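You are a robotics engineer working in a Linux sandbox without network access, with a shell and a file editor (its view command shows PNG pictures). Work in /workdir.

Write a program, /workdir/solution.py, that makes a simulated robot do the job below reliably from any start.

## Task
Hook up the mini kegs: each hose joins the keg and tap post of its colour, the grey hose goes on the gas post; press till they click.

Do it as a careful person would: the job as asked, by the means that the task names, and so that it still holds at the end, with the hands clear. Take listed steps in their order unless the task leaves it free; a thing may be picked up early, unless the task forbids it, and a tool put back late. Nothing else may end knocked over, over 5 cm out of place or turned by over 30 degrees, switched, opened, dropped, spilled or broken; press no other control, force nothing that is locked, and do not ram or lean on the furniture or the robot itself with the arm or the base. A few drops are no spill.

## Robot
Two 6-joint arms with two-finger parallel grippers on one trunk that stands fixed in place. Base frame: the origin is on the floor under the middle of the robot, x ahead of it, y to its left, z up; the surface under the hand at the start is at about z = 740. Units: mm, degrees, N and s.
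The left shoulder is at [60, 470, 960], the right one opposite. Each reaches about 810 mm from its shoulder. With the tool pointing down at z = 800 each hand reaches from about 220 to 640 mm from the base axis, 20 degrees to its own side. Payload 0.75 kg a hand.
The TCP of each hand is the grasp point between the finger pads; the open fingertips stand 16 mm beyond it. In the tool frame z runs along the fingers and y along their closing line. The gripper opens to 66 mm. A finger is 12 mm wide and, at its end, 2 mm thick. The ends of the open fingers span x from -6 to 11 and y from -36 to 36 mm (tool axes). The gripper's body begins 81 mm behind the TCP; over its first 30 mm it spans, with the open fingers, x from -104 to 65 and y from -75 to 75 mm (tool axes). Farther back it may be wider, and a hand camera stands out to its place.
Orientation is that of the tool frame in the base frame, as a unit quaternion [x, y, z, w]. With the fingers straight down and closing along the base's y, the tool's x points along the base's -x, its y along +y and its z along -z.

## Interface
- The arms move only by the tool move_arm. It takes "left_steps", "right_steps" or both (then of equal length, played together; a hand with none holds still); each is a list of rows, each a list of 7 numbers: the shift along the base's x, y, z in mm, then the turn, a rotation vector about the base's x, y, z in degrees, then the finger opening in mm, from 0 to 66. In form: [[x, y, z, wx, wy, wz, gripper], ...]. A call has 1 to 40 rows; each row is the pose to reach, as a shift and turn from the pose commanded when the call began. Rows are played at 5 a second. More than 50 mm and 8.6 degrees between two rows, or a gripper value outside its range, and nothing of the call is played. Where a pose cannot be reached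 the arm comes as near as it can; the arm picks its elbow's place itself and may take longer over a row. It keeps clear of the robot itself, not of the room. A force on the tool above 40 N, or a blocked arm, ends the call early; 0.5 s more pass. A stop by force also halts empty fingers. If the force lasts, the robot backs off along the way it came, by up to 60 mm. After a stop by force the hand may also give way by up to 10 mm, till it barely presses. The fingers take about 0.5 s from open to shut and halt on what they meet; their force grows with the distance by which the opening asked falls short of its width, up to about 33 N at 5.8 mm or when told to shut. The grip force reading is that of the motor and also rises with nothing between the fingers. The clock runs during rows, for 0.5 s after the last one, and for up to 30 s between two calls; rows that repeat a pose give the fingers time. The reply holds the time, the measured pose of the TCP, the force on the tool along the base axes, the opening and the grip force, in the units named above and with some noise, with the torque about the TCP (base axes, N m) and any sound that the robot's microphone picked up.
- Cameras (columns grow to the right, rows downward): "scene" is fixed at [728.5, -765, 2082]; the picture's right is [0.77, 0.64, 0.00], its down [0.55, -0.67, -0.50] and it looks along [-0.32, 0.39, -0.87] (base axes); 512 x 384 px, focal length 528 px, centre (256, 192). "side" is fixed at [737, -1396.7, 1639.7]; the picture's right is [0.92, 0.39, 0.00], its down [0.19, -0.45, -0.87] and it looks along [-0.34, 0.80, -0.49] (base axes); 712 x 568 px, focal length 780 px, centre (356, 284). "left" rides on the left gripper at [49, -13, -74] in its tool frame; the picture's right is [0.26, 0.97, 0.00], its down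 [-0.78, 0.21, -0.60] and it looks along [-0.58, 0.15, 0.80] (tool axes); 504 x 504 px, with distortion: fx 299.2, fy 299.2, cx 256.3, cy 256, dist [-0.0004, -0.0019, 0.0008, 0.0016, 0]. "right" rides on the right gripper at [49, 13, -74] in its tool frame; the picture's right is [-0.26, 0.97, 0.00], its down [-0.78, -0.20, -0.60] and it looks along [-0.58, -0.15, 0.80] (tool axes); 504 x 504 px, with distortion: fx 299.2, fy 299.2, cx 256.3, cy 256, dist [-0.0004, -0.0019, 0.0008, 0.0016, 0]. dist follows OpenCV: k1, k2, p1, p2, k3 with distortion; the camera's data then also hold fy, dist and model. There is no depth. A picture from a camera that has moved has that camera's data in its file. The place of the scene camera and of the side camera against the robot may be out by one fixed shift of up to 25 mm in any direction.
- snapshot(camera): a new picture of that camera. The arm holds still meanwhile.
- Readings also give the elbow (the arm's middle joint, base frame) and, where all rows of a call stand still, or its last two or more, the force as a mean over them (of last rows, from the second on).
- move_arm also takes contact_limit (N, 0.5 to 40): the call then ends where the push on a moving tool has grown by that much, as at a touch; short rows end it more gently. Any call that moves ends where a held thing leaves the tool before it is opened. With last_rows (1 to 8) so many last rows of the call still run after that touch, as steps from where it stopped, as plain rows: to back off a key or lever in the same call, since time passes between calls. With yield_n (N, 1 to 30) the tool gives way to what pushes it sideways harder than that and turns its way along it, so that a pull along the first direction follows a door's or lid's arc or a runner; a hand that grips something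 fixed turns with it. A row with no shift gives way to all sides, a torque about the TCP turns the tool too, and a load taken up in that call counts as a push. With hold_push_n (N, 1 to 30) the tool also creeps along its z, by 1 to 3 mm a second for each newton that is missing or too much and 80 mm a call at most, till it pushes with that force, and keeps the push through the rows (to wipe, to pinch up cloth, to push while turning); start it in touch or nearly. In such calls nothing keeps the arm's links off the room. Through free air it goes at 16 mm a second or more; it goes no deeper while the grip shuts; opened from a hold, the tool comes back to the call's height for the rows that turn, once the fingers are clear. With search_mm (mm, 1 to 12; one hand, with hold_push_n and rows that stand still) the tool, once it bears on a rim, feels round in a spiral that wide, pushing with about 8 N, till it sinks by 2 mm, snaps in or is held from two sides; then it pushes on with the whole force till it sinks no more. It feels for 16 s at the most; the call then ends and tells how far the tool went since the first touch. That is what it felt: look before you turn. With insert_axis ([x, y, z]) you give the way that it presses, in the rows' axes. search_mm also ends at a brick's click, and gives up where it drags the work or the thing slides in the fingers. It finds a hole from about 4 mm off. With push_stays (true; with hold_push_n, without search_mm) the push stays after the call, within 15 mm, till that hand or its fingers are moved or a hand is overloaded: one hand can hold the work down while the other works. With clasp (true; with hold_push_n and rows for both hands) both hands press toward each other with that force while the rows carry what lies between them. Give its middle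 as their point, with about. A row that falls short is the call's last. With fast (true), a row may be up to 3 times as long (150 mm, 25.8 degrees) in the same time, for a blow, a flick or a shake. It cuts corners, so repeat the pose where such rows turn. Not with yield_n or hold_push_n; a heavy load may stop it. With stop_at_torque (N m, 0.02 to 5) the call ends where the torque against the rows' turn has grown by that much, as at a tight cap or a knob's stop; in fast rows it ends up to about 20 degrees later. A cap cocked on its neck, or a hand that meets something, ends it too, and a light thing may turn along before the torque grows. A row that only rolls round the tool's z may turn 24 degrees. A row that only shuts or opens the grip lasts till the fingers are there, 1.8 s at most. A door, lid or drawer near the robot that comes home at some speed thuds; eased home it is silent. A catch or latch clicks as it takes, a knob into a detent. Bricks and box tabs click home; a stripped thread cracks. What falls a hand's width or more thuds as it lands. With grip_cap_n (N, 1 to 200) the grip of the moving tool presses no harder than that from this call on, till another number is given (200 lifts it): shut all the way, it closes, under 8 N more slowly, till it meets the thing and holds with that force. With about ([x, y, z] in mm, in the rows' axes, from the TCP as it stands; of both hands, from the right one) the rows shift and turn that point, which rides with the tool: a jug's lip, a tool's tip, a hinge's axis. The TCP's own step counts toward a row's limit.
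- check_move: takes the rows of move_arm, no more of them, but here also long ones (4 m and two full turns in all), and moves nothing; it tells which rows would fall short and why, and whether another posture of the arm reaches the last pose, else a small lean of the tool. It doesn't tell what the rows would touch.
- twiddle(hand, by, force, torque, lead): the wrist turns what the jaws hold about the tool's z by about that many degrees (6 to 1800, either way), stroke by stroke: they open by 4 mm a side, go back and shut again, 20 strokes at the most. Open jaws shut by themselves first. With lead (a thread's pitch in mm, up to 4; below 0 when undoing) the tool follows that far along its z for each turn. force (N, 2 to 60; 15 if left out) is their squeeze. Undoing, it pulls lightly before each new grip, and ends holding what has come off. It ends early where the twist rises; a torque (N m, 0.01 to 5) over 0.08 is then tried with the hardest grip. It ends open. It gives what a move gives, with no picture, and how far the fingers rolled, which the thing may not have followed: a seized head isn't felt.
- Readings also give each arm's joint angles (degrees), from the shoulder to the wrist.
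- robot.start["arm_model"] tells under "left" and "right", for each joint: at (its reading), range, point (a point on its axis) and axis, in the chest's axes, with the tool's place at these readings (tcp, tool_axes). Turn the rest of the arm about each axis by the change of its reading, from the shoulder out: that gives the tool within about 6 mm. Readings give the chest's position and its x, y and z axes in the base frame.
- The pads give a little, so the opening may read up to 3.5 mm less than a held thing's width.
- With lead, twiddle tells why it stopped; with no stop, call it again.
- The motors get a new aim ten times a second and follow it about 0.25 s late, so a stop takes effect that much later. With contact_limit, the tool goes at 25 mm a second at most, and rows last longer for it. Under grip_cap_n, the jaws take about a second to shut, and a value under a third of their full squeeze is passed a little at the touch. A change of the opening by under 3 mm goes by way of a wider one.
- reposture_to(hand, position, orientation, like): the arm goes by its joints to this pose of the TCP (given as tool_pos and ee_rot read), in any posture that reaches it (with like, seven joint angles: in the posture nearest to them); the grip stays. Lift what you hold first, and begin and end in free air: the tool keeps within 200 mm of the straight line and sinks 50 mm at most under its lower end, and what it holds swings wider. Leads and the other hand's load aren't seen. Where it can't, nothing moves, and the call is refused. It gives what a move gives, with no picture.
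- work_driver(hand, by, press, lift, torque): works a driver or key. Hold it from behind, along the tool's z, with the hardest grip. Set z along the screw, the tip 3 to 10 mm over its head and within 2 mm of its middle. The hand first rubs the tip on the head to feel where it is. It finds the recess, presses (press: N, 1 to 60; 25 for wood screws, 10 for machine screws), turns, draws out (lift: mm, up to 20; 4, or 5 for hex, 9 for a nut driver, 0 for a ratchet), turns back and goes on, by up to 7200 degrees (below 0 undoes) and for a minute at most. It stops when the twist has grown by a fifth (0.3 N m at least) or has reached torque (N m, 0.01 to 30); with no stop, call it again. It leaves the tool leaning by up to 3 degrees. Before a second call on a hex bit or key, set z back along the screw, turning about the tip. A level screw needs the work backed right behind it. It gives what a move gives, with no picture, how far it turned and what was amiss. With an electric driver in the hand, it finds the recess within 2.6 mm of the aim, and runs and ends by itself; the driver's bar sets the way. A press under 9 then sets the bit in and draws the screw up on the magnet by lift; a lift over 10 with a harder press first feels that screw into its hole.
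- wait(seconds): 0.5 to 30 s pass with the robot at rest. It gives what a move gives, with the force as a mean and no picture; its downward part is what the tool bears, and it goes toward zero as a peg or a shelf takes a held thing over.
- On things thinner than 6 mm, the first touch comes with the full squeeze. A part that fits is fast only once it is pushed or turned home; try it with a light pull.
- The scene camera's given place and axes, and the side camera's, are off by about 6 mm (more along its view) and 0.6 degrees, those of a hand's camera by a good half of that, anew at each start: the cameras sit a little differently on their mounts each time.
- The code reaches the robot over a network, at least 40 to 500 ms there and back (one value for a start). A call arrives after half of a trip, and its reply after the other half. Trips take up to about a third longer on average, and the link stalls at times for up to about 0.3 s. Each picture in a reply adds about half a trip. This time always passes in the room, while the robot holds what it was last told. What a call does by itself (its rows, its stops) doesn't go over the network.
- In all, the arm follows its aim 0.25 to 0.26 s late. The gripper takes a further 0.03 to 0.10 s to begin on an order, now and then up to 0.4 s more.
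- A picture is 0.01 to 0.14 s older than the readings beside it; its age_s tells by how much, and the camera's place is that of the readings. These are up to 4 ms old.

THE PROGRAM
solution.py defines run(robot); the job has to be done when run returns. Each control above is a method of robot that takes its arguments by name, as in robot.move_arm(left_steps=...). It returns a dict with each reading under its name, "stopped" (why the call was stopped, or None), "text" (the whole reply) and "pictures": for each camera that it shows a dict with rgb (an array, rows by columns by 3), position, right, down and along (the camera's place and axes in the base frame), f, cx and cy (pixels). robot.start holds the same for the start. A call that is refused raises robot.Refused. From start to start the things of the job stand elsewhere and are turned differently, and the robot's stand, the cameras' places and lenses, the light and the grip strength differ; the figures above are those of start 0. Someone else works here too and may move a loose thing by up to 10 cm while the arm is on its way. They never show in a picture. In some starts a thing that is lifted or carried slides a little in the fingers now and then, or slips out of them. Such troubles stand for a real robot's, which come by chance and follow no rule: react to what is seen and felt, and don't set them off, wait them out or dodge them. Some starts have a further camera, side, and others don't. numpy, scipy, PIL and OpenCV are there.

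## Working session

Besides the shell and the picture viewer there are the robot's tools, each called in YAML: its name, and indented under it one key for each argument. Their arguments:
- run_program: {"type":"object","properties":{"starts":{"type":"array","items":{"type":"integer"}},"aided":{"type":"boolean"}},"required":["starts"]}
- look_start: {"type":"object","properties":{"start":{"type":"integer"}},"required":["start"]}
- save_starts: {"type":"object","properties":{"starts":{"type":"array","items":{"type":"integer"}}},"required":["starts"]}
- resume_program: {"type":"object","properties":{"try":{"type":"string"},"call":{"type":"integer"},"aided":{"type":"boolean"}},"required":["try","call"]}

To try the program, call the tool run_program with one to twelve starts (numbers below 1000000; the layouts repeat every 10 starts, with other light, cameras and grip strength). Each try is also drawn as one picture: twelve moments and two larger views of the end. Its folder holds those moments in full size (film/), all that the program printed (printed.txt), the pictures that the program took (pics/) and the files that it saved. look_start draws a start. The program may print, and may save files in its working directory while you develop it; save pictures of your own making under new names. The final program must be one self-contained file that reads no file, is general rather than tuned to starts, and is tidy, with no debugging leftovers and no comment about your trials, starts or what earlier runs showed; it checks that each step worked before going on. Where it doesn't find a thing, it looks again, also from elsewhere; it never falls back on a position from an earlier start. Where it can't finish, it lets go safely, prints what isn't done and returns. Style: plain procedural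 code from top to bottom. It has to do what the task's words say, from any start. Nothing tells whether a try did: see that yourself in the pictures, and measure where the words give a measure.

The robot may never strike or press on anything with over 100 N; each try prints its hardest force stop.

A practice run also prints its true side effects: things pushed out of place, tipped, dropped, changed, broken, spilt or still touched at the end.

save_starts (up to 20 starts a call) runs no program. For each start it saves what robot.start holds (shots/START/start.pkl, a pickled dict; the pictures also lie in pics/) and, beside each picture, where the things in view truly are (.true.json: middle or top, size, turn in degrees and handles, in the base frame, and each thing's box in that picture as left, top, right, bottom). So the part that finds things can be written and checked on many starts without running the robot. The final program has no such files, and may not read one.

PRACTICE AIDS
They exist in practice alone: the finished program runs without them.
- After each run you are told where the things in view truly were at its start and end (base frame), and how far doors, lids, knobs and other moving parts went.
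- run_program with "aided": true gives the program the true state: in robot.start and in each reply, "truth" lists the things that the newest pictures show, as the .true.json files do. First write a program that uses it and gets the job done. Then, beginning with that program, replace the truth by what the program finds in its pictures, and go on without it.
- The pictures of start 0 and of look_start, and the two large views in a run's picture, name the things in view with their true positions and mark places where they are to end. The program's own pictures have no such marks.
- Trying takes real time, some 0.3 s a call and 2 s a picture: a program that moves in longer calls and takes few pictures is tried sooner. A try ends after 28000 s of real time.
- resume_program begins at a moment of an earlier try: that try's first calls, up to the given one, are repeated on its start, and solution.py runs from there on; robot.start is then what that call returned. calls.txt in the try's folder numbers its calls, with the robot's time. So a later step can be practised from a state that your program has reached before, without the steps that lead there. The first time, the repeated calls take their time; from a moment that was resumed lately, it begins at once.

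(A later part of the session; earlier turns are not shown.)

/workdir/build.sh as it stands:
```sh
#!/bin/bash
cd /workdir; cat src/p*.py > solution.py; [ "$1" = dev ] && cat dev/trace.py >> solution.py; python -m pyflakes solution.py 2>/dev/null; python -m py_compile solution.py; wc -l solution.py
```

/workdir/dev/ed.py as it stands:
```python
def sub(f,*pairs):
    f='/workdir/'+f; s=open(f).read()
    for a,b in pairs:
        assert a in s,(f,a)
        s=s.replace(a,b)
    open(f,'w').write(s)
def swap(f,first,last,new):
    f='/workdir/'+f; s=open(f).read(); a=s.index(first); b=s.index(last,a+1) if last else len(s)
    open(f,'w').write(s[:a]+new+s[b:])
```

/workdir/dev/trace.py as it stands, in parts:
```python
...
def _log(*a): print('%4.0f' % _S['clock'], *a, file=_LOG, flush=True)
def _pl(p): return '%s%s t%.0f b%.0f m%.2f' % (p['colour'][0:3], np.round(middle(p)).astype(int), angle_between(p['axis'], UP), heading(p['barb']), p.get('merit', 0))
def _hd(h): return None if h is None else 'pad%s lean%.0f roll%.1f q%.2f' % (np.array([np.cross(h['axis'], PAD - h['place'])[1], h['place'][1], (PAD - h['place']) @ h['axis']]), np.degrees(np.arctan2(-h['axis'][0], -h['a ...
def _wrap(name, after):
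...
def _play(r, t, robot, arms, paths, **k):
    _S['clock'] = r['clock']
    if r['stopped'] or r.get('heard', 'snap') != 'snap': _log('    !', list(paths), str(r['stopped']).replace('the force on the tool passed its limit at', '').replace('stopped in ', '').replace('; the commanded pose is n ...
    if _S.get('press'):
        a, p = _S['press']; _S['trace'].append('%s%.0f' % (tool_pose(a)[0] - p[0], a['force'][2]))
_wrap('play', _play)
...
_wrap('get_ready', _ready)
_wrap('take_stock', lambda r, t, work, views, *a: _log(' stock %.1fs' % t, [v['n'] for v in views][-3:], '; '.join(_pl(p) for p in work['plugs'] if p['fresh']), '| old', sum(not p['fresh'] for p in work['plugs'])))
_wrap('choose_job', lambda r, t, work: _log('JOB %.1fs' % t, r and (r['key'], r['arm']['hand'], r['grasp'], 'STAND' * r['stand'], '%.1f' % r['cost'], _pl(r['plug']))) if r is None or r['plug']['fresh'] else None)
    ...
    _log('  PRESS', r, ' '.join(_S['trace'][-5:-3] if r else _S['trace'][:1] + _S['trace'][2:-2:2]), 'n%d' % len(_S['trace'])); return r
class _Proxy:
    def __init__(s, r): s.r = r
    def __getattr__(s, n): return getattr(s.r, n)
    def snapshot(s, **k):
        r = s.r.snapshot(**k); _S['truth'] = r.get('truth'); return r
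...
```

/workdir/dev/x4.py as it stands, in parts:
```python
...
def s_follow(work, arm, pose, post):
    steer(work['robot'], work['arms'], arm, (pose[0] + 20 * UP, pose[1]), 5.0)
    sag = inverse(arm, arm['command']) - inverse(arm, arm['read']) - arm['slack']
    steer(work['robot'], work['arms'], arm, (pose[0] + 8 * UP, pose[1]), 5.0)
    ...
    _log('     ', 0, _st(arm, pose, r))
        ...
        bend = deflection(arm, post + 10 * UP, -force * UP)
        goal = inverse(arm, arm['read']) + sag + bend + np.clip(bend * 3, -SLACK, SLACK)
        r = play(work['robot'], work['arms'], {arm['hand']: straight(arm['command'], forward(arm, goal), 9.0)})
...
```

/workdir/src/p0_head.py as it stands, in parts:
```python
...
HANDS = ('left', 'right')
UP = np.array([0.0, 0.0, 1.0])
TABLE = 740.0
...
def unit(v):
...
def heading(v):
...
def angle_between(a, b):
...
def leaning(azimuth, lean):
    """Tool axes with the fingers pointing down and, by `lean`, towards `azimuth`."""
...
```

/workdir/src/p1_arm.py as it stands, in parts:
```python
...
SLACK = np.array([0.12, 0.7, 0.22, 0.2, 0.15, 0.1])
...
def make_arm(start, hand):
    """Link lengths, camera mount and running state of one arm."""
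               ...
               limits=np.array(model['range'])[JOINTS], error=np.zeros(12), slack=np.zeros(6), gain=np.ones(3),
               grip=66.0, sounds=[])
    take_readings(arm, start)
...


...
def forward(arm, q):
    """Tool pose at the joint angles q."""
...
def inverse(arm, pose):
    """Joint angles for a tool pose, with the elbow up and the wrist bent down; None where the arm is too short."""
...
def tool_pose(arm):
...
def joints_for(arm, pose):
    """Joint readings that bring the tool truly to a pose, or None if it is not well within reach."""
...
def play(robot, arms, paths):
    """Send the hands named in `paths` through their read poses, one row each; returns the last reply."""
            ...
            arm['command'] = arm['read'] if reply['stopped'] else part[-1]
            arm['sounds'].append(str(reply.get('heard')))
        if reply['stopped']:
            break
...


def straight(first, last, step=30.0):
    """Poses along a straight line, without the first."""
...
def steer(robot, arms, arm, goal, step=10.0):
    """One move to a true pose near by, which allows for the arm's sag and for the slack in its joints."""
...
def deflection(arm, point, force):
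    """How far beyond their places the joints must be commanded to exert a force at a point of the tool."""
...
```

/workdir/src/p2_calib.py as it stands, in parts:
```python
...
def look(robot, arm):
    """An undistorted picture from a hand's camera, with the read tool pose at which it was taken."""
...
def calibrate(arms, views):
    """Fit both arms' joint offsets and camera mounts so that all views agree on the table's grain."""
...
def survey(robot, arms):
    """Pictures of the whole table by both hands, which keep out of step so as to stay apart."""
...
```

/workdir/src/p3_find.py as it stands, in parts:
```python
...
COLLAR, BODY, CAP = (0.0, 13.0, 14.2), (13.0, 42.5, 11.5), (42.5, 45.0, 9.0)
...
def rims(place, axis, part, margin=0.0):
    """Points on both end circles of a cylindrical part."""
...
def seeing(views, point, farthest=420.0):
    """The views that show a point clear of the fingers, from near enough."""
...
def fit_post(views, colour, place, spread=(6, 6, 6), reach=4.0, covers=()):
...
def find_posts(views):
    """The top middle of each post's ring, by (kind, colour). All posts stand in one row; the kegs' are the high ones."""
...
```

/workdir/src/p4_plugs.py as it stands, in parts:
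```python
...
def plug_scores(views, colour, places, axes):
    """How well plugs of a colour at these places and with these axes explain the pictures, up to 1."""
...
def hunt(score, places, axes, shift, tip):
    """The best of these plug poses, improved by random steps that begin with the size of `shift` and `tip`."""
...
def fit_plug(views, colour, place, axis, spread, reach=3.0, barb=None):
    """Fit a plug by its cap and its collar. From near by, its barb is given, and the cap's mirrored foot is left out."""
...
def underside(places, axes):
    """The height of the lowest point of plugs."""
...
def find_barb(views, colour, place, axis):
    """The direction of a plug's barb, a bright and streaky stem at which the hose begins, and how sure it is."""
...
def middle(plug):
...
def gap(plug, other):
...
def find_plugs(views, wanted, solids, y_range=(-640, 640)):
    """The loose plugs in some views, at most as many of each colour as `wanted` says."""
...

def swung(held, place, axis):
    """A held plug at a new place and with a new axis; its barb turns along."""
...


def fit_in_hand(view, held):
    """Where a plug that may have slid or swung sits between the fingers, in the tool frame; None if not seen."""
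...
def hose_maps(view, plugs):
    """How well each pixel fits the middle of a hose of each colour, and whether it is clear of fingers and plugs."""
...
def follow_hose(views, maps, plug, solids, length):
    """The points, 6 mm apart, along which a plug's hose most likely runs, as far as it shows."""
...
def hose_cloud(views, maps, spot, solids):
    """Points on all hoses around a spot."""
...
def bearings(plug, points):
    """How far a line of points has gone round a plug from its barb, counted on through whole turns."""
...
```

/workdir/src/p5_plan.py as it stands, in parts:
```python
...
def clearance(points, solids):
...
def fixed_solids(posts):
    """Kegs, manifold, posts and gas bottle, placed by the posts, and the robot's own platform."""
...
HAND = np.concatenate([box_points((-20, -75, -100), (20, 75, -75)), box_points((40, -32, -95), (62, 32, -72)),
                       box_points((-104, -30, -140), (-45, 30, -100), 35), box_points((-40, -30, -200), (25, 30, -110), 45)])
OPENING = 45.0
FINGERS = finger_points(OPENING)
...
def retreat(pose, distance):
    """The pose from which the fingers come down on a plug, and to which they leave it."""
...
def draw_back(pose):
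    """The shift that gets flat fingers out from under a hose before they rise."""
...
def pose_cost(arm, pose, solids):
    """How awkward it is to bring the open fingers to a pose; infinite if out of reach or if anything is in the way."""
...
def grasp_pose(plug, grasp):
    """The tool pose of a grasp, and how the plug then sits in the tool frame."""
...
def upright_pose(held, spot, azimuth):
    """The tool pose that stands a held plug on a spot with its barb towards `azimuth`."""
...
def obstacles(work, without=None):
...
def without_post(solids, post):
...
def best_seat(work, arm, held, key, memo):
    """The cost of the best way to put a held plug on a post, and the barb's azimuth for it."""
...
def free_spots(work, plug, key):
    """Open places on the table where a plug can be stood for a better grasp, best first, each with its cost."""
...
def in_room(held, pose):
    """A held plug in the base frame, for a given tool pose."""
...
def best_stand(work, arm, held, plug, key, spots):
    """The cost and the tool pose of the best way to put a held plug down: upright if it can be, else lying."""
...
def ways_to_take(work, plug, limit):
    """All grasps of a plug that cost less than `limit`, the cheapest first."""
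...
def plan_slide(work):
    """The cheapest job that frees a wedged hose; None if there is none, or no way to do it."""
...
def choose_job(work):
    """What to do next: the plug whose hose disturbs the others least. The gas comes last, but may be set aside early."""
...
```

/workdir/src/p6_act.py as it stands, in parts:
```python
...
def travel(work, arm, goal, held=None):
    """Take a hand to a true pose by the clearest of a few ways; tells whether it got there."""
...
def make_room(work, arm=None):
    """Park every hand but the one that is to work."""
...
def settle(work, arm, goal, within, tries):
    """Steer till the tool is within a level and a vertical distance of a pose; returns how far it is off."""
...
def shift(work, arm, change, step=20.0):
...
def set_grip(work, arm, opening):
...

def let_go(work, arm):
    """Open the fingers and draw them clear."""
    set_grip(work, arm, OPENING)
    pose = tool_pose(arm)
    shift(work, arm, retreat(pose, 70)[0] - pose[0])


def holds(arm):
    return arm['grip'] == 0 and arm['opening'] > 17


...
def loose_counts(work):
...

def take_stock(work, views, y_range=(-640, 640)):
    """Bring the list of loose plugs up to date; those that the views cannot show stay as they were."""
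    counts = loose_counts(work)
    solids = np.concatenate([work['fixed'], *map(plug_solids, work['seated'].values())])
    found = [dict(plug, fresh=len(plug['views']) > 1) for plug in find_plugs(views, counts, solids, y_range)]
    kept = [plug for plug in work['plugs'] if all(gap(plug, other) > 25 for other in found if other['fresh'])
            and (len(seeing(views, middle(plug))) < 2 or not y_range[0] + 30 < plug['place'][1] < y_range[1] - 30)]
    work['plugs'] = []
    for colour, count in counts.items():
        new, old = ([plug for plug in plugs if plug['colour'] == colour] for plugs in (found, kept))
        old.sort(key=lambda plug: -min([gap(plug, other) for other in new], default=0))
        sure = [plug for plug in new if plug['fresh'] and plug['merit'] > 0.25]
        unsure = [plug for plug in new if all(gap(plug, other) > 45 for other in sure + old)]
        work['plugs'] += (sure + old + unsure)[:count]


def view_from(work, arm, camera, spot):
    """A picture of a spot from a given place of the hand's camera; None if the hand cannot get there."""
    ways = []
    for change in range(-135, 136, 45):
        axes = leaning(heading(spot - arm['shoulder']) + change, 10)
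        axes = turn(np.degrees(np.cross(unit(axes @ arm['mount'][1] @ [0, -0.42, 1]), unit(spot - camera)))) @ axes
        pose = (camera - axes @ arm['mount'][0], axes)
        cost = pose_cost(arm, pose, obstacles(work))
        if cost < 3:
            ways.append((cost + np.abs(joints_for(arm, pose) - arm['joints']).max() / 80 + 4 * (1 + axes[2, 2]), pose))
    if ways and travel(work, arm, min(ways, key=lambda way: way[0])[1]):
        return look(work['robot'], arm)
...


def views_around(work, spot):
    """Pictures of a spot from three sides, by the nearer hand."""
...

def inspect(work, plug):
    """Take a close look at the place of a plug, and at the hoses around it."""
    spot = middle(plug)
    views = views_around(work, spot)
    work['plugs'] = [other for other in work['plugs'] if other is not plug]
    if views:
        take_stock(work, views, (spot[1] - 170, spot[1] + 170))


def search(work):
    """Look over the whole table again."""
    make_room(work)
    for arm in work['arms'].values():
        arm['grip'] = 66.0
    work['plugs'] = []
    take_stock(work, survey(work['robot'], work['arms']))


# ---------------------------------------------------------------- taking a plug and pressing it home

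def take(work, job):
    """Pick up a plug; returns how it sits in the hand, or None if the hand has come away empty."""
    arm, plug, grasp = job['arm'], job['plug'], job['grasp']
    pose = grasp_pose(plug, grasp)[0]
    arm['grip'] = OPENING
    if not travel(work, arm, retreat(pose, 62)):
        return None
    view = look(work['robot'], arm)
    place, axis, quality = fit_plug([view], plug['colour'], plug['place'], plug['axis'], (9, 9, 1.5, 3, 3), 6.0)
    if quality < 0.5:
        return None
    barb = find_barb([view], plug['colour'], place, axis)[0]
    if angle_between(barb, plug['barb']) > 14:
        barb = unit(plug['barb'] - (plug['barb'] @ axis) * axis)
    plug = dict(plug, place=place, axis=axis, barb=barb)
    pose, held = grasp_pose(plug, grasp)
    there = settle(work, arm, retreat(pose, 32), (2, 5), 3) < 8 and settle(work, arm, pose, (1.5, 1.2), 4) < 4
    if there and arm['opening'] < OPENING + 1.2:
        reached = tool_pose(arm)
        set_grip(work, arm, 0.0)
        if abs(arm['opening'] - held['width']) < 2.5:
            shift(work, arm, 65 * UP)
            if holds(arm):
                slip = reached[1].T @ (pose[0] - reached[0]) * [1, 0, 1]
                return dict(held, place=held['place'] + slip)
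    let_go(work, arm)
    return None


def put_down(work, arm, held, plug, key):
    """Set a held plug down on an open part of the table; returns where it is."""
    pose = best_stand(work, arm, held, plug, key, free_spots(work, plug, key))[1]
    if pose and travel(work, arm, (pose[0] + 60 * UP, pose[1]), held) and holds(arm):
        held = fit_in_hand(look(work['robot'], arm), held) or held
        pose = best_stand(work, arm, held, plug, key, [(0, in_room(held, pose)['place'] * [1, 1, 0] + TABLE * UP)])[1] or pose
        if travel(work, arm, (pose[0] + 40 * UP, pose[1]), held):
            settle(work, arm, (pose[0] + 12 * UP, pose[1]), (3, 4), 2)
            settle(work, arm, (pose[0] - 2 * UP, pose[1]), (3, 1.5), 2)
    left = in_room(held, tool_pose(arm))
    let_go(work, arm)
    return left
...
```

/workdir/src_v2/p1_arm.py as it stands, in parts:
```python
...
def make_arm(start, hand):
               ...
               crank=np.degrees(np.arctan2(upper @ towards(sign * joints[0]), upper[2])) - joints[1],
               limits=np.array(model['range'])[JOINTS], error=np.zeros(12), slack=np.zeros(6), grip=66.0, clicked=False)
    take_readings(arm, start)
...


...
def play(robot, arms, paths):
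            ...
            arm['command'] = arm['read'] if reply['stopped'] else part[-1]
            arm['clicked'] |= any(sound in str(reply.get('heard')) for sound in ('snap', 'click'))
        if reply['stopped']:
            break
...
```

```bash
cd /workdir; cat > /tmp/e.py <<'EOF'
exec(open('/workdir/dev/ed.py').read())
sub('src/p1_arm.py',("grip=66.0, sounds=[])","grip=66.0, clicked=False)"),
 ("            arm['sounds'].append(str(reply.get('heard')))\n","            arm['clicked'] |= any(sound in str(reply.get('heard')) for sound in ('snap', 'click'))\n"))
sub('src/p4_plugs.py',("def swung(",'''def plug_on(views, colour, post):
    """The plug that stands on a post, or None if the views show none."""
    place, axis, likeness = hunt(lambda places, axes: plug_scores(views, colour, places, axes),
                                 np.tile(post + 2 * UP, (6, 1)), np.tile(UP, (6, 1)), 2.0, 2.0)
    place, axis, quality = fit_plug(views, colour, place, axis, (2, 2, 4, 3, 3))
    plug = dict(colour=colour, place=place, axis=axis, barb=find_barb(views, colour, place, axis)[0], views=views, merit=likeness * quality)
    return plug if plug['merit'] > 0.12 else None


def swung('''))
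swap('src/p6_act.py',"def let_go","def holds",'''def let_go(work, arm):
    """Open the fingers and draw them clear."""
    set_grip(work, arm, OPENING)
    back = (arm['command'][0] + draw_back(tool_pose(arm)), arm['command'][1])
    play(work['robot'], work['arms'], {arm['hand']: straight(arm['command'], back, 20.0) + straight(back, retreat(back, 70), 20.0)})


''')
swap('src/p6_act.py',"def take_stock","def view_from",'''def take_stock(work, views, y_range=(-640, 640)):
    """Bring the list of loose plugs up to date; those that the views cannot show stay as they were."""
    counts, known = loose_counts(work), work['plugs']
    solids = np.concatenate([work['fixed'], *map(plug_solids, work['seated'].values())])
    found = [next((other for other in known if other['colour'] == plug['colour'] and gap(plug, other) < 6), {}) | plug | dict(fresh=False)
             for plug in find_plugs(views, counts, solids, y_range)]
    kept = [plug for plug in known if all(gap(plug, other) > 25 for other in found if len(other['views']) > 1)
            and (len(seeing(views, middle(plug))) < 2 or not y_range[0] + 30 < plug['place'][1] < y_range[1] - 30)]
    work['plugs'] = []
    for colour, count in counts.items():
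        new, old = ([plug for plug in plugs if plug['colour'] == colour] for plugs in (found, kept))
        old.sort(key=lambda plug: -min([gap(plug, other) for other in new], default=0))
        sure = [plug for plug in new if len(plug['views']) > 1 and plug['merit'] > 0.25]
        unsure = [plug for plug in new if all(gap(plug, other) > 45 for other in sure + old)]
        work['plugs'] += (sure + old + unsure)[:count]


def trace_hoses(work, views, plugs):
    """Note how the hoses run at some plugs that the views show well."""
    maps = [hose_maps(view, [*plugs, *work['plugs'], *work['seated'].values()]) for view in views]
    for plug in plugs:
        hose = follow_hose(views, maps, plug, work['fixed'], 240)
        plug.update(hose=hose, lead=bearings(plug, hose)[:11][-1], cloud=hose_cloud(views, maps, middle(plug), work['fixed']), fresh=True)


''')
sub('src/p6_act.py',("            ways.append((cost + np.abs(joints_for(arm, pose) - arm['joints']).max() / 80 + 4 * (1 + axes[2, 2]), pose))\n",
 "            cost += np.abs(joints_for(arm, pose) - arm['joints']).max() / 120 + 4 * (1 + axes[2, 2]) + 2 * abs(axes[0, 1])\n            ways.append((cost, pose))\n"),
 ('"""A picture of a spot from a given place of the hand\'s camera; None if the hand cannot get there."""','"""A picture of a spot from a given place, if possible with its width along the row; None if the hand cannot get there."""'),
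 ("for change in range(-135, 136, 45):\n        axes = leaning(heading(spot - arm['shoulder']) + change, 10)","for azimuth in range(0, 360, 30):\n        axes = leaning(azimuth, 10)"))
swap('src/p6_act.py',"def inspect","# ---------------------------------------------------------------- taking",'''def inspect(work, plug):
    """Take a close look at the place of a plug, and at the hoses around it."""
    spot = middle(plug)
    views = views_around(work, spot)
    work['plugs'] = [other for other in work['plugs'] if other is not plug]
    if views:
        take_stock(work, views, (spot[1] - 170, spot[1] + 170))
        trace_hoses(work, views, [other for other in work['plugs'] if gap(other, plug) < 70 and any(other['views'][0] is view for view in views)])


def search(work):
    """Look over the whole table again."""
    make_room(work)
    for arm in work['arms'].values():
        arm['grip'] = 66.0
    take_stock(work, survey(work['robot'], work['arms']))


''')
swap('src/p6_act.py',"def take(",None,'''def take(work, job):
    """Close the fingers on a plug; returns how it sits in the hand, or None if the hand has come away empty."""
    arm, plug, grasp = job['arm'], job['plug'], job['grasp']
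    make_room(work, arm)
    for other in work['plugs']:
        other['fresh'] = False
    arm['grip'] = OPENING
    if not travel(work, arm, retreat(job['pose'], 62)):
        return None
    view = look(work['robot'], arm)
    place, axis, quality = fit_plug([view], plug['colour'], plug['place'], plug['axis'], (9, 9, 1.5, 3, 3), 6.0)
    if quality < 0.45:
        return None
    barb = find_barb([view], plug['colour'], place, axis)[0]
    if angle_between(barb, plug['barb']) > 14:
        barb = unit(plug['barb'] - (plug['barb'] @ axis) * axis)
    pose, held = grasp_pose(dict(plug, place=place, axis=axis, barb=barb), grasp)
    there = settle(work, arm, retreat(pose, 32), (2, 5), 3) < 8 and settle(work, arm, pose, (1.5, 1.2), 4) < 4
    if there and arm['opening'] < OPENING + 1.2:
        reached = tool_pose(arm)
        set_grip(work, arm, 0.0)
        if abs(arm['opening'] - held['width']) < 2.5:
            return job['held'] | held | dict(place=held['place'] + reached[1].T @ (pose[0] - reached[0]) * [1, 0, 1])
    let_go(work, arm)
    return None


def leave(work, arm, held, plug):
    """Let go of a plug that is not on its post, and note where to look for it."""
    left = in_room(held, tool_pose(arm))
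    if holds(arm):
        let_go(work, arm)
    else:
        left.update(place=left['place'] * [1, 1, 0] + TABLE * UP, axis=UP)
    work['plugs'].append(dict(colour=plug['colour'], place=left['place'], axis=left['axis'], barb=left['barb'], fresh=False))


def put_down(work, arm, held, plug, key):
    """Bring a held plug down onto an open part of the table; returns how it then sits in the hand."""
    spots = free_spots(work, plug, key)
    for attempt in range(4):
        pose = best_stand(work, arm, held, plug, key, spots[attempt:])[1]
        if pose is None or not holds(arm):
            break
        if not travel(work, arm, (pose[0] + 50 * UP, pose[1]), held) or not holds(arm):
            continue
        seen = fit_in_hand(look(work['robot'], arm), held) or held
        held, swing = seen, angle_between(seen['axis'], held['axis'])
        if swing < 8 or attempt > 1:
            pose = (in_room(held, pose)['place'] * [1, 1, 0] + TABLE * UP, pose[1])
            break
    now = tool_pose(arm)
    low = in_room(held, now)
    drop = min(underside(low['place'], low['axis']), (now[0] + FINGERS @ now[1].T)[:, 2].min() - 1) - TABLE
    if holds(arm):
        settle(work, arm, (now[0] - (drop - 12) * UP, now[1]), (3, 4), 2)
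        settle(work, arm, (now[0] - drop * UP, now[1]), (3, 1.5), 2)
    return held


def slide(work, arm, change):
    """Move a held plug just over the table."""
    place, axes = tool_pose(arm)
    for goal in (place + 3 * UP, place + change / 2 + 3 * UP, place + change + 3 * UP, place + change):
        if not holds(arm) or settle(work, arm, (goal, axes), (5, 2), 2) == np.inf:
            break


def sag_of(arm):
    """How far the joints' commands lead them through the arm's own weight."""
    return inverse(arm, arm['command']) - inverse(arm, arm['read']) - arm['slack']


def bear_down(work, arm, post, sag):
    """Press harder and harder on a plug, following where its post leads it; tells whether it clicked."""
    def push(force):
        bend = deflection(arm, post + 10 * UP, -force * UP)
        goal = forward(arm, arm['joints'] + sag + bend + np.clip(3 * bend, -SLACK, SLACK))
        return play(work['robot'], work['arms'], {arm['hand']: straight(arm['command'], goal, 9.0)})

    for force in (7, 12, 17, 22, 26, 30):
        if arm['clicked'] or not holds(arm) or push(force)['stopped'] or np.linalg.norm(arm['force']) > 32:
            break
    push(0)
    return arm['clicked']


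def press(work, arm, pose, post):
    """Put a plug that hovers at its post on, and press it home; returns how far it stays too high, or None if it clicked."""
    def height():
        return tool_pose(arm)[0][2] - pose[0][2]

    arm['clicked'] = False
    steer(work['robot'], work['arms'], arm, (pose[0] + 22 * UP, pose[1]), 5.0)
    sag = sag_of(arm)
    steer(work['robot'], work['arms'], arm, (pose[0] + 8 * UP, pose[1]), 5.0)
    if height() > 15:
        steer(work['robot'], work['arms'], arm, (tool_pose(arm)[0] - 6 * UP, tool_pose(arm)[1]), 5.0)
    if height() < 15:
        steer(work['robot'], work['arms'], arm, (tool_pose(arm)[0] - (height() - 1) * UP, tool_pose(arm)[1]), 5.0)
        if not bear_down(work, arm, post, sag) and holds(arm) and -3 < height() < 9:
            set_grip(work, arm, arm['opening'] + 5)
            set_grip(work, arm, 0.0)
            bear_down(work, arm, post, sag)
    return None if arm['clicked'] else height()


def connect(work, arm, held, key):
    """Carry a held plug to its post and press it home; returns the hold, and whether the plug is on."""
    post, nudges, stalls = work['posts'][key], [0.0, 3.5, -3.5], 0
    for _ in range(6):
        cost, azimuth = best_seat(work, arm, held, key, {})
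        if cost == np.inf or not holds(arm) or not nudges or stalls > 1:
            break
        pose = upright_pose(held, post, azimuth)
        hover = (pose[0] + 58 * UP - 10 * unit(pose[1][:, 0] * [1, 1, 0]), pose[1])
        if not travel(work, arm, retreat(pose, 60) if joints_for(arm, hover) is None else hover, held) or not holds(arm):
            continue
        view = look(work['robot'], arm)
        seen = fit_in_hand(view, held)
        if seen is None and held['width'] > 2 * BODY[2]:
            break
        held = seen or held
        carried = in_room(held, view['tool'])
        covers = [rims(carried['place'], carried['axis'], part, 1.5) for part in (COLLAR, BODY)]
        seen, quality = fit_post([view], key[1], post, (5, 5, 2), 5.0, covers)
        target = (seen if quality > 0.5 else post) + nudges[0] * unit(np.cross(pose[1][:, 1], UP))
        pose = upright_pose(held, target, heading(carried['barb']))
        if angle_between(carried['axis'], UP) > 15 or pose_cost(arm, pose, without_post(obstacles(work), post)) == np.inf:
            continue
        if settle(work, arm, (pose[0] + 30 * UP, pose[1]), (1.0, 4), 5) > 6 or not holds(arm):
            continue
        height = press(work, arm, pose, target)
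        if height is None:
            return held, True
        nudges, stalls = (nudges[1:], stalls) if height > 12 else (nudges, stalls + 1)
        settle(work, arm, (pose[0] + 40 * UP, pose[1]), (5, 12), 2)
    return held, False


def finish(work, job, held):
    """Lift a plug that the fingers hold, and take it to its post or, failing that, to a better place."""
    arm, plug, key, done = job['arm'], job['plug'], job['key'], False
    shift(work, arm, 65 * UP)
    if holds(arm):
        held = fit_in_hand(look(work['robot'], arm), held) or held
    if holds(arm) and job['kind'] == 'seat':
        held, done = connect(work, arm, held, key)
        work['refused'] += [key] * (holds(arm) and not done)
    if done:
        work['seated'][key] = dict(in_room(held, tool_pose(arm)), place=work['posts'][key], axis=UP)
        let_go(work, arm)
        return
    if holds(arm):
        held = put_down(work, arm, held, plug, key)
        work['stood'].append(key)
    leave(work, arm, held, plug)


def do_job(work, job):
    held = take(work, job)
    if held is None:
        work['failed'].append(job['pose'])
        return
    work['plugs'] = [other for other in work['plugs'] if other is not job['plug']]
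    if job['kind'] == 'slide':
        slide(work, job['arm'], job['change'])
        work['slid'].append(job['key'])
        leave(work, job['arm'], held, job['plug'])
    else:
        finish(work, job, held)


def press_again(work, key, plug):
    """Press on a plug that stands on its post but may not be home; if it stays high, it is put on anew."""
    post = work['posts'][key]
    for pick in ways_to_take(work, plug, 8)[:9:4]:
        job, arm = dict(pick, kind='seat', key=key), pick['arm']
        held = take(work, job)
        if held is not None:
            arm['clicked'] = False
            if not bear_down(work, arm, post, sag_of(arm)) and plug['place'][2] - post[2] > 3.5:
                return finish(work, job, held)
            let_go(work, arm)
            work['seated'][key] = plug
            return


def check_posts(work):
    """Look at every post: a plug that has come off counts as loose again, and one that stands high is pressed again."""
    views = []
    for key, post in sorted(work['posts'].items(), key=lambda item: item[1][1]):
        if len(seeing(views, post + 22 * UP, 310)) < 3:
            views = views_around(work, post + 22 * UP)
        if len(seeing(views, post + 22 * UP)) < 2:
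            continue
        plug, clicked = plug_on(seeing(views, post + 22 * UP), key[1], post), work['seated'].pop(key, None)
        if plug and clicked and plug['place'][2] - post[2] < 1.5:
            work['seated'][key] = plug
        elif plug:
            trace_hoses(work, views, [plug])
            press_again(work, key, plug)


# ---------------------------------------------------------------- the job

def get_ready(robot):
    """Calibrate the arms and find the posts and plugs; None if that fails even after a second look."""
    arms, views = {hand: make_arm(robot.start, hand) for hand in HANDS}, []
    for _ in range(2):
        views += survey(robot, arms)
        posts = find_posts(views) if calibrate(arms, views) else {}
        if len(posts) == 7:
            work = dict(robot=robot, arms=arms, posts=posts, fixed=fixed_solids(posts), plugs=[], seated={},
                        failed=[], stood=[], slid=[], refused=[])
            take_stock(work, views)
            return work
    return None


def connect_all(work):
    """Do one job after the other till no known plug is left that a hand can do anything with."""
    given_up, jobs = len(work['posts']), 0
    for _ in range(80):
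        missing = sum(loose_counts(work).values()) - len(work['plugs'])
        unseen = [plug for plug in work['plugs'] if 'hose' not in plug]
        if missing > given_up:
            search(work)
            given_up = len(work['posts'])
        elif unseen:
            inspect(work, unseen[0])
        elif jobs > 22 or (job := plan_slide(work) or choose_job(work)) is None:
            return
        elif not job['plug']['fresh']:
            inspect(work, job['plug'])
        else:
            do_job(work, job)
            given_up, jobs = missing, jobs + 1


def run(robot):
    work = get_ready(robot)
    if work is None:
        print('Nothing is hooked up: the posts were not found.')
        return
    for attempt in range(3):
        if attempt:
            search(work)
        connect_all(work)
        check_posts(work)
        if not loose_counts(work):
            break
    make_room(work)
    missing = [' '.join(key[::-1]) for key in work['posts'] if key not in work['seated']]
    print('Not hooked up: ' + ', '.join(missing) if missing else 'All plugs have clicked home.')
''')
EOF
python /tmp/e.py; grep -n "def put_down" -A24 src/p6_act.py | head -5
```

```text
227:def put_down(work, arm, held, plug, key):
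228-    """Bring a held plug down onto an open part of the table; returns how it then sits in the hand."""
229-    spots = free_spots(work, plug, key)
230-    for attempt in range(4):
231-        pose = best_stand(work, arm, held, plug, key, spots[attempt:])[1]
```

```bash
cd /workdir; cat > /tmp/e.py <<'EOF'
exec(open('/workdir/dev/ed.py').read())
swap('src/p6_act.py',"def put_down","def slide(",'''def put_down(work, arm, held, plug, key):
    """Bring a held plug down onto an open part of the table; returns how it then sits in the hand."""
    spots = free_spots(work, plug, key)
    for attempt in range(4):
        spot = spots[attempt][1]
        pose = best_stand(work, arm, held, plug, key, spots[attempt:])[1] or (spot + 45 * UP, leaning(heading(spot - arm['shoulder']), 0))
        there = travel(work, arm, (pose[0] + 50 * UP, pose[1]), held)
        if not holds(arm):
            return held
        before, held = held, fit_in_hand(look(work['robot'], arm), held) or held
        if there and angle_between(before['axis'], held['axis']) < 7:
            break
    place, axes = (pose[0] + 50 * UP, pose[1]) if there else tool_pose(arm)
    points = place + np.vstack([FINGERS, HAND, *(rims(held['place'], held['axis'], part) for part in (COLLAR, BODY))]) @ axes.T
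    drop = points[:, 2].min() - TABLE
    drop = next((down for down in np.arange(0, drop, 5) if clearance(points - down * UP, work['fixed']) < 2), drop)
    settle(work, arm, (place - (drop - 12) * UP, axes), (3, 4), 2)
    settle(work, arm, (place - drop * UP, axes), (3, 1.5), 2)
    return held


''')
sub('src/p6_act.py',("arm['joints'] + sag + bend","inverse(arm, arm['read']) + sag + bend"),
 ("barb=left['barb'], fresh=False))","barb=left['barb'], views=[], fresh=False))"),
 ("        trace_hoses(work, views, [other for other in work['plugs'] if gap(other, plug) < 70 and any(other['views'][0] is view for view in views)])\n",
  "        found = [other for other in work['plugs'] if set(map(id, other['views'])) & set(map(id, views))]\n        trace_hoses(work, views, [other for other in found if gap(other, plug) < 70])\n"))
swap('dev/trace.py',"_wrap('take_stock'","class _Proxy",'''_wrap('take_stock', lambda r, t, work, views, *a: _log(' stock %.1fs' % t, [v['n'] for v in views][-3:], '; '.join(_pl(p) for p in work['plugs'] if p['views'] and any(p['views'][0] is v for v in views)), '| all', len(work['plugs'])))
_wrap('trace_hoses', lambda r, t, work, views, plugs: _log('  hoses', *['%s n%d lead%.0f w%.0f c%d;' % (p['colour'][:3], len(p['hose']), p['lead'], bearings(p, p['hose'])[-1], len(p['cloud'])) for p in plugs]))
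def _job(r, t, work):
    if r and r['plug']['fresh']: _log('JOB %.1fs' % t, r['kind'].upper(), *r['key'], r['arm']['hand'], r['grasp'], '%.1f' % r['cost'], _pl(r['plug']), r.get('change', ''))
_wrap('choose_job', lambda r, t, work: _job(r, t, work) if r or not work['plugs'] else _log('JOB None', [_pl(p) for p in work['plugs']]))
_wrap('plan_slide', _job)
_wrap('travel', lambda r, t, work, arm, goal, *a, **k: None if r else _log('  travel FAILED', goal[0], tool_pose(arm)[0]))
_wrap('settle', lambda r, t, work, arm, goal, within, tries: _log('  settle off', goal[0] - tool_pose(arm)[0], within) if r > np.hypot(*within) + .5 else None)
_wrap('fit_plug', lambda r, t, views, c, place, axis, spread, *a: _log('  refit #%d' % views[0]['n'], r[0] - place, 'q%.2f' % r[2]) if spread[0] == 9 else None)
_wrap('set_grip', lambda r, t, work, arm, o: _log('  grip %.1f' % arm['opening']) if o == 0 else None)
_wrap('take', lambda r, t, *a: r or _log('  take FAILED'))
def _hand(r, t, view, held):
    _log('  hand #%d open%.1f' % (view['n'], view['opening']), _hd(r)); _S['views'][view['n']].update(prior=held, fit=r)
_wrap('fit_in_hand', _hand)
_wrap('fit_post', lambda r, t, views, c, place, *a: _log('  post', r[0] - place, 'q%.2f' % r[1]) if a else None)
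_wrap('leave', lambda r, t, work, arm, *a: _log('  LEFT' if arm['grip'] else '  LOST', _pl(work['plugs'][-1])))
_wrap('search', lambda r, t, *a: _log('SEARCHED'))
_wrap('plug_on', lambda r, t, views, c, post: _log(' on', c, post.astype(int), [v['n'] for v in views], r and '%s t%.0f m%.2f' % (r['place'] - post, angle_between(r['axis'], UP), r['merit'])))
_wrap('press_again', lambda r, t, work, key, plug: _log(' AGAIN', key, key in work['seated'], [a['clicked'] for a in work['arms'].values()]))
_press = press
def press(work, arm, pose, *a):
    _S['press'], _S['trace'] = (arm, pose), []
    r = _press(work, arm, pose, *a); _S['press'] = None
    _log('  PRESS', 'ok' if r is None else 'MISS', 'b%.0f' % heading(_S['barb'](pose)), ' '.join(_S['trace'][-3:-1] if r is None else _S['trace'][1::2]), 'n%d' % len(_S['trace'])); return r
_wrap('upright_pose', lambda r, t, held, *a: _S.update(barb=lambda pose: pose[1] @ held['barb']))
''')
sub('dev/trace.py',("    if _S.get('press'):\n","    if r['stopped'] or 'thud' in str(r.get('heard')) or 'pop' in str(r.get('heard')):\n        cv2.imwrite('stop%d.jpg' % _S['clock'], robot.snapshot(camera='scene')['pictures']['scene']['rgb'][..., ::-1]) if _S.get('scene', 1) else 0\n    if _S.get('press'):\n"))
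EOF
python /tmp/e.py; cat > dev/brief.sh <<'EOF'
#!/bin/bash
# short digest of run logs
for d in /workdir/runs/$1*; do echo "== $(basename $d)"; grep -E "FAILED|!|MISS|LEFT|LOST|SEARCH|END|None|STAND|SLIDE|AGAIN|settle off|grip (0|[0-9]|1[0-9]|2[5-9]|3[0-9])\.|n1[0-9]$" $d/dbg.txt | cut -c1-${2:-200}; done
EOF
./build.sh dev
```

```text
1745 solution.py
```

run_program:
  starts: [120]
  aided: true

```text
start 120: the program ran to its end; ended at 1689 s after 792 calls; force stops 2, the hardest at 54 N; side effects: none; picture: runs/024_start120/film.png
truly, at the start (base frame, mm): yellow hose middle [305.0, -104.0, 753.0]; yellow hose plug middle [301.0, 207.0, 763.0], turned -25.0 degrees; yellow hose plug middle [304.0, -352.0, 763.0], turned 31.0 degrees; red hose middle [299.0, 1.0, 757.0]; red hose plug middle [313.0, 250.0, 762.0], turned -124.0 degrees; red hose plug middle [320.0, -308.0, 763.0], turned 160.0 degrees; blue hose middle [407.0, -65.0, 752.0]; blue hose plug middle [379.0, 185.0, 762.0], turned 120.0 degrees; blue hose plug middle [377.0, -372.0, 764.0], turned 159.0 degrees; grey gas hose middle [432.0, -476.0, 806.0]; grey hose plug middle [347.0, -365.0, 766.0], turned 57.0 degrees
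truly, at the end (base frame, mm): yellow hose middle [364.0, -23.0, 846.0]; yellow hose plug middle [481.0, 92.0, 941.0], turned -125.0 degrees; yellow hose plug middle [428.0, -134.0, 754.0], turned 90.0 degrees; red hose middle [321.0, -115.0, 841.0]; red hose plug middle [481.0, -37.0, 941.0], turned -125.0 degrees; red hose plug middle [435.0, -135.0, 778.0], turned -65.0 degrees; blue hose middle [423.0, -8.0, 829.0]; blue hose plug middle [484.0, 215.0, 941.0], turned -14.0 degrees; blue hose plug middle [481.0, -237.0, 845.0], turned -122.0 degrees; grey gas hose middle [440.0, -461.0, 828.0]; grey hose plug middle [481.0, -383.0, 845.0], turned -46.0 degrees
Not hooked up: red tap, yellow tap
```

```bash
cd /workdir && ls && ls runs | tail -5 && ls runs/024_start120 | head -30 && wc -l src/*.py && cat dev/brief.sh
```

```text
__pycache__
build.sh
cache
dev
pics
runs
shots
solution.py
src
src_v2
src_v3
start0
v
xbuild.sh
021_start127
021_start128
021_start129
023_start126
024_start120
calls.txt
dbg.txt
film
film.png
pics
printed.txt
solution.py
stop1186.jpg
stop1231.jpg
stop1478.jpg
stop589.jpg
views.pkl
   62 src/p0_head.py
  164 src/p1_arm.py
  202 src/p2_calib.py
  171 src/p3_find.py
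  250 src/p4_plugs.py
  383 src/p5_plan.py
  443 src/p6_act.py
 1675 total
#!/bin/bash
# short digest of run logs
for d in /workdir/runs/$1*; do echo "== $(basename $d)"; grep -E "FAILED|!|MISS|LEFT|LOST|SEARCH|END|None|STAND|SLIDE|AGAIN|settle off|grip (0|[0-9]|1[0-9]|2[5-9]|3[0-9])\.|n1[0-9]$" $d/dbg.txt | cut -c1-${2:-200}; done
```

```bash
cd /workdir && dev/brief.sh 024 150 | head -220
```

```text
== 024_start120
 179 JOB 3.3s SLIDE tap red right (26, 0, 0, 0) 0.2 red[ 315 -315  762] t2 b69 m0.53 [49.5  7.2 -0. ]
 209   LEFT red[ 364 -307  762] t2 b68 m0.00
 254 JOB 2.9s SLIDE tap red right (27, 15, 0, 0) 4.9 red[ 358 -309  765] t21 b66 m0.52 [-48.7  30.9  -0. ]
 281   LEFT red[ 308 -278  765] t23 b67 m0.00
 313 JOB 2.8s STAND tap grey right (26, 0, 30, 0) 5.0 gre[ 370 -368  765] t15 b-57 m0.30 
 343   LEFT gre[ 347 -462  763] t1 b1 m0.00
 554   PRESS MISS b135 [-0.5  3.8 15.6]8 n3
 580   grip 27.7
 588   PRESS MISS b135 [-2.   3.8 15. ]10 [-4.2  8.6  5.2]21 [-5.3  8.4  5. ]20 [-6.3  8.1  4.2]23 [-7.3  7.9  3. ]36 [-7.9  7.6  3.3]2 [-7.9  7.7  3.
 589     ! ['right'] row 6 (right hand): the held thing left the tool None [ 470.1 -167.8  868.1] 0.0
 589   settle off [ 6.8  0.4 31.5] (5, 12)
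 589   LOST red[ 474 -172  762] t0 b134 m0.00
 656 SEARCHED
 772   PRESS MISS b165 [-0.  -1.9 17.7]10 n3
 784   PRESS MISS b179 [-1.3 -0.7 17.2]9 n3
 818   PRESS MISS b179 [ 2.6  1.  12.8]5 [2.9 0.8 6.7]11 [2.8 1.  6.5]18 [2.6 1.5 5.4]26 [2.2 1.5 4.2]-2 [2.  1.3 4.8]-0 [1.8 1.7 4.3]13 [1.9 1.8 3.3]
 851   PRESS MISS b179 [-0.3  1.3 14.6]3 [0.8 1.5 7.7]4 [0.7 1.6 7.3]14 [-0.7  2.2  4.1]20 [-2.6  2.6  0.6]-1 [-2.4  2.3  2.3]0 [-2.7  2.7  1.9]11 [-3
 868   LEFT red[360 209 764] t6 b124 m0.00
 926   PRESS ok b149 [1.1 0.5 4.2]20 [ 0.3  1.1 -0.2]25 n10
 999  on yellow [ 481 -313  822] [134, 135, 136] None
1010  on red [ 482 -173  823] [137, 138, 139] None
1100 SEARCHED
1143   take FAILED
1186     ! ['right'] row 5 (right hand):  42 N  None [ 404.  -174.4  808.9] 43.4
1186   settle off [  7.5 -16.4 -29.2] (1.5, 1.2)
1190   take FAILED
1218   settle off [ 2.4 -1.8  0.9] (1.5, 1.2)
1220   grip 28.3
1224   take FAILED
1232     ! ['right'] None thud [ 418.  -112.9  972.4] 66.0
1295 SEARCHED
1332  on yellow [ 481 -313  822] [211, 212, 213] None
1352  on red [ 482 -173  823] [214, 215, 216] None
1442 SEARCHED
1478     ! ['right'] row 5 (right hand):  54 N  None [ 421.7 -133.8  810.6] 44.7
1478   settle off [ 13.7 -12.8 -18.8] (1.5, 1.2)
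1483   take FAILED
1548 SEARCHED
1568 JOB 1.0s STAND tap yellow right (7, -90, 180, 0) 16.6 yel[ 426 -142  756] t88 b92 m0.14 
1587   take FAILED
1598 JOB None ['red[ 438 -139  776] t65 b179 m0.33', 'yel[ 426 -141  755] t97 b-66 m0.14']
1622  on yellow [ 481 -313  822] [278, 279, 280] None
1642  on red [ 482 -173  823] [281, 282, 283] None
1688 END real 1957s pics 291 seated 5
```

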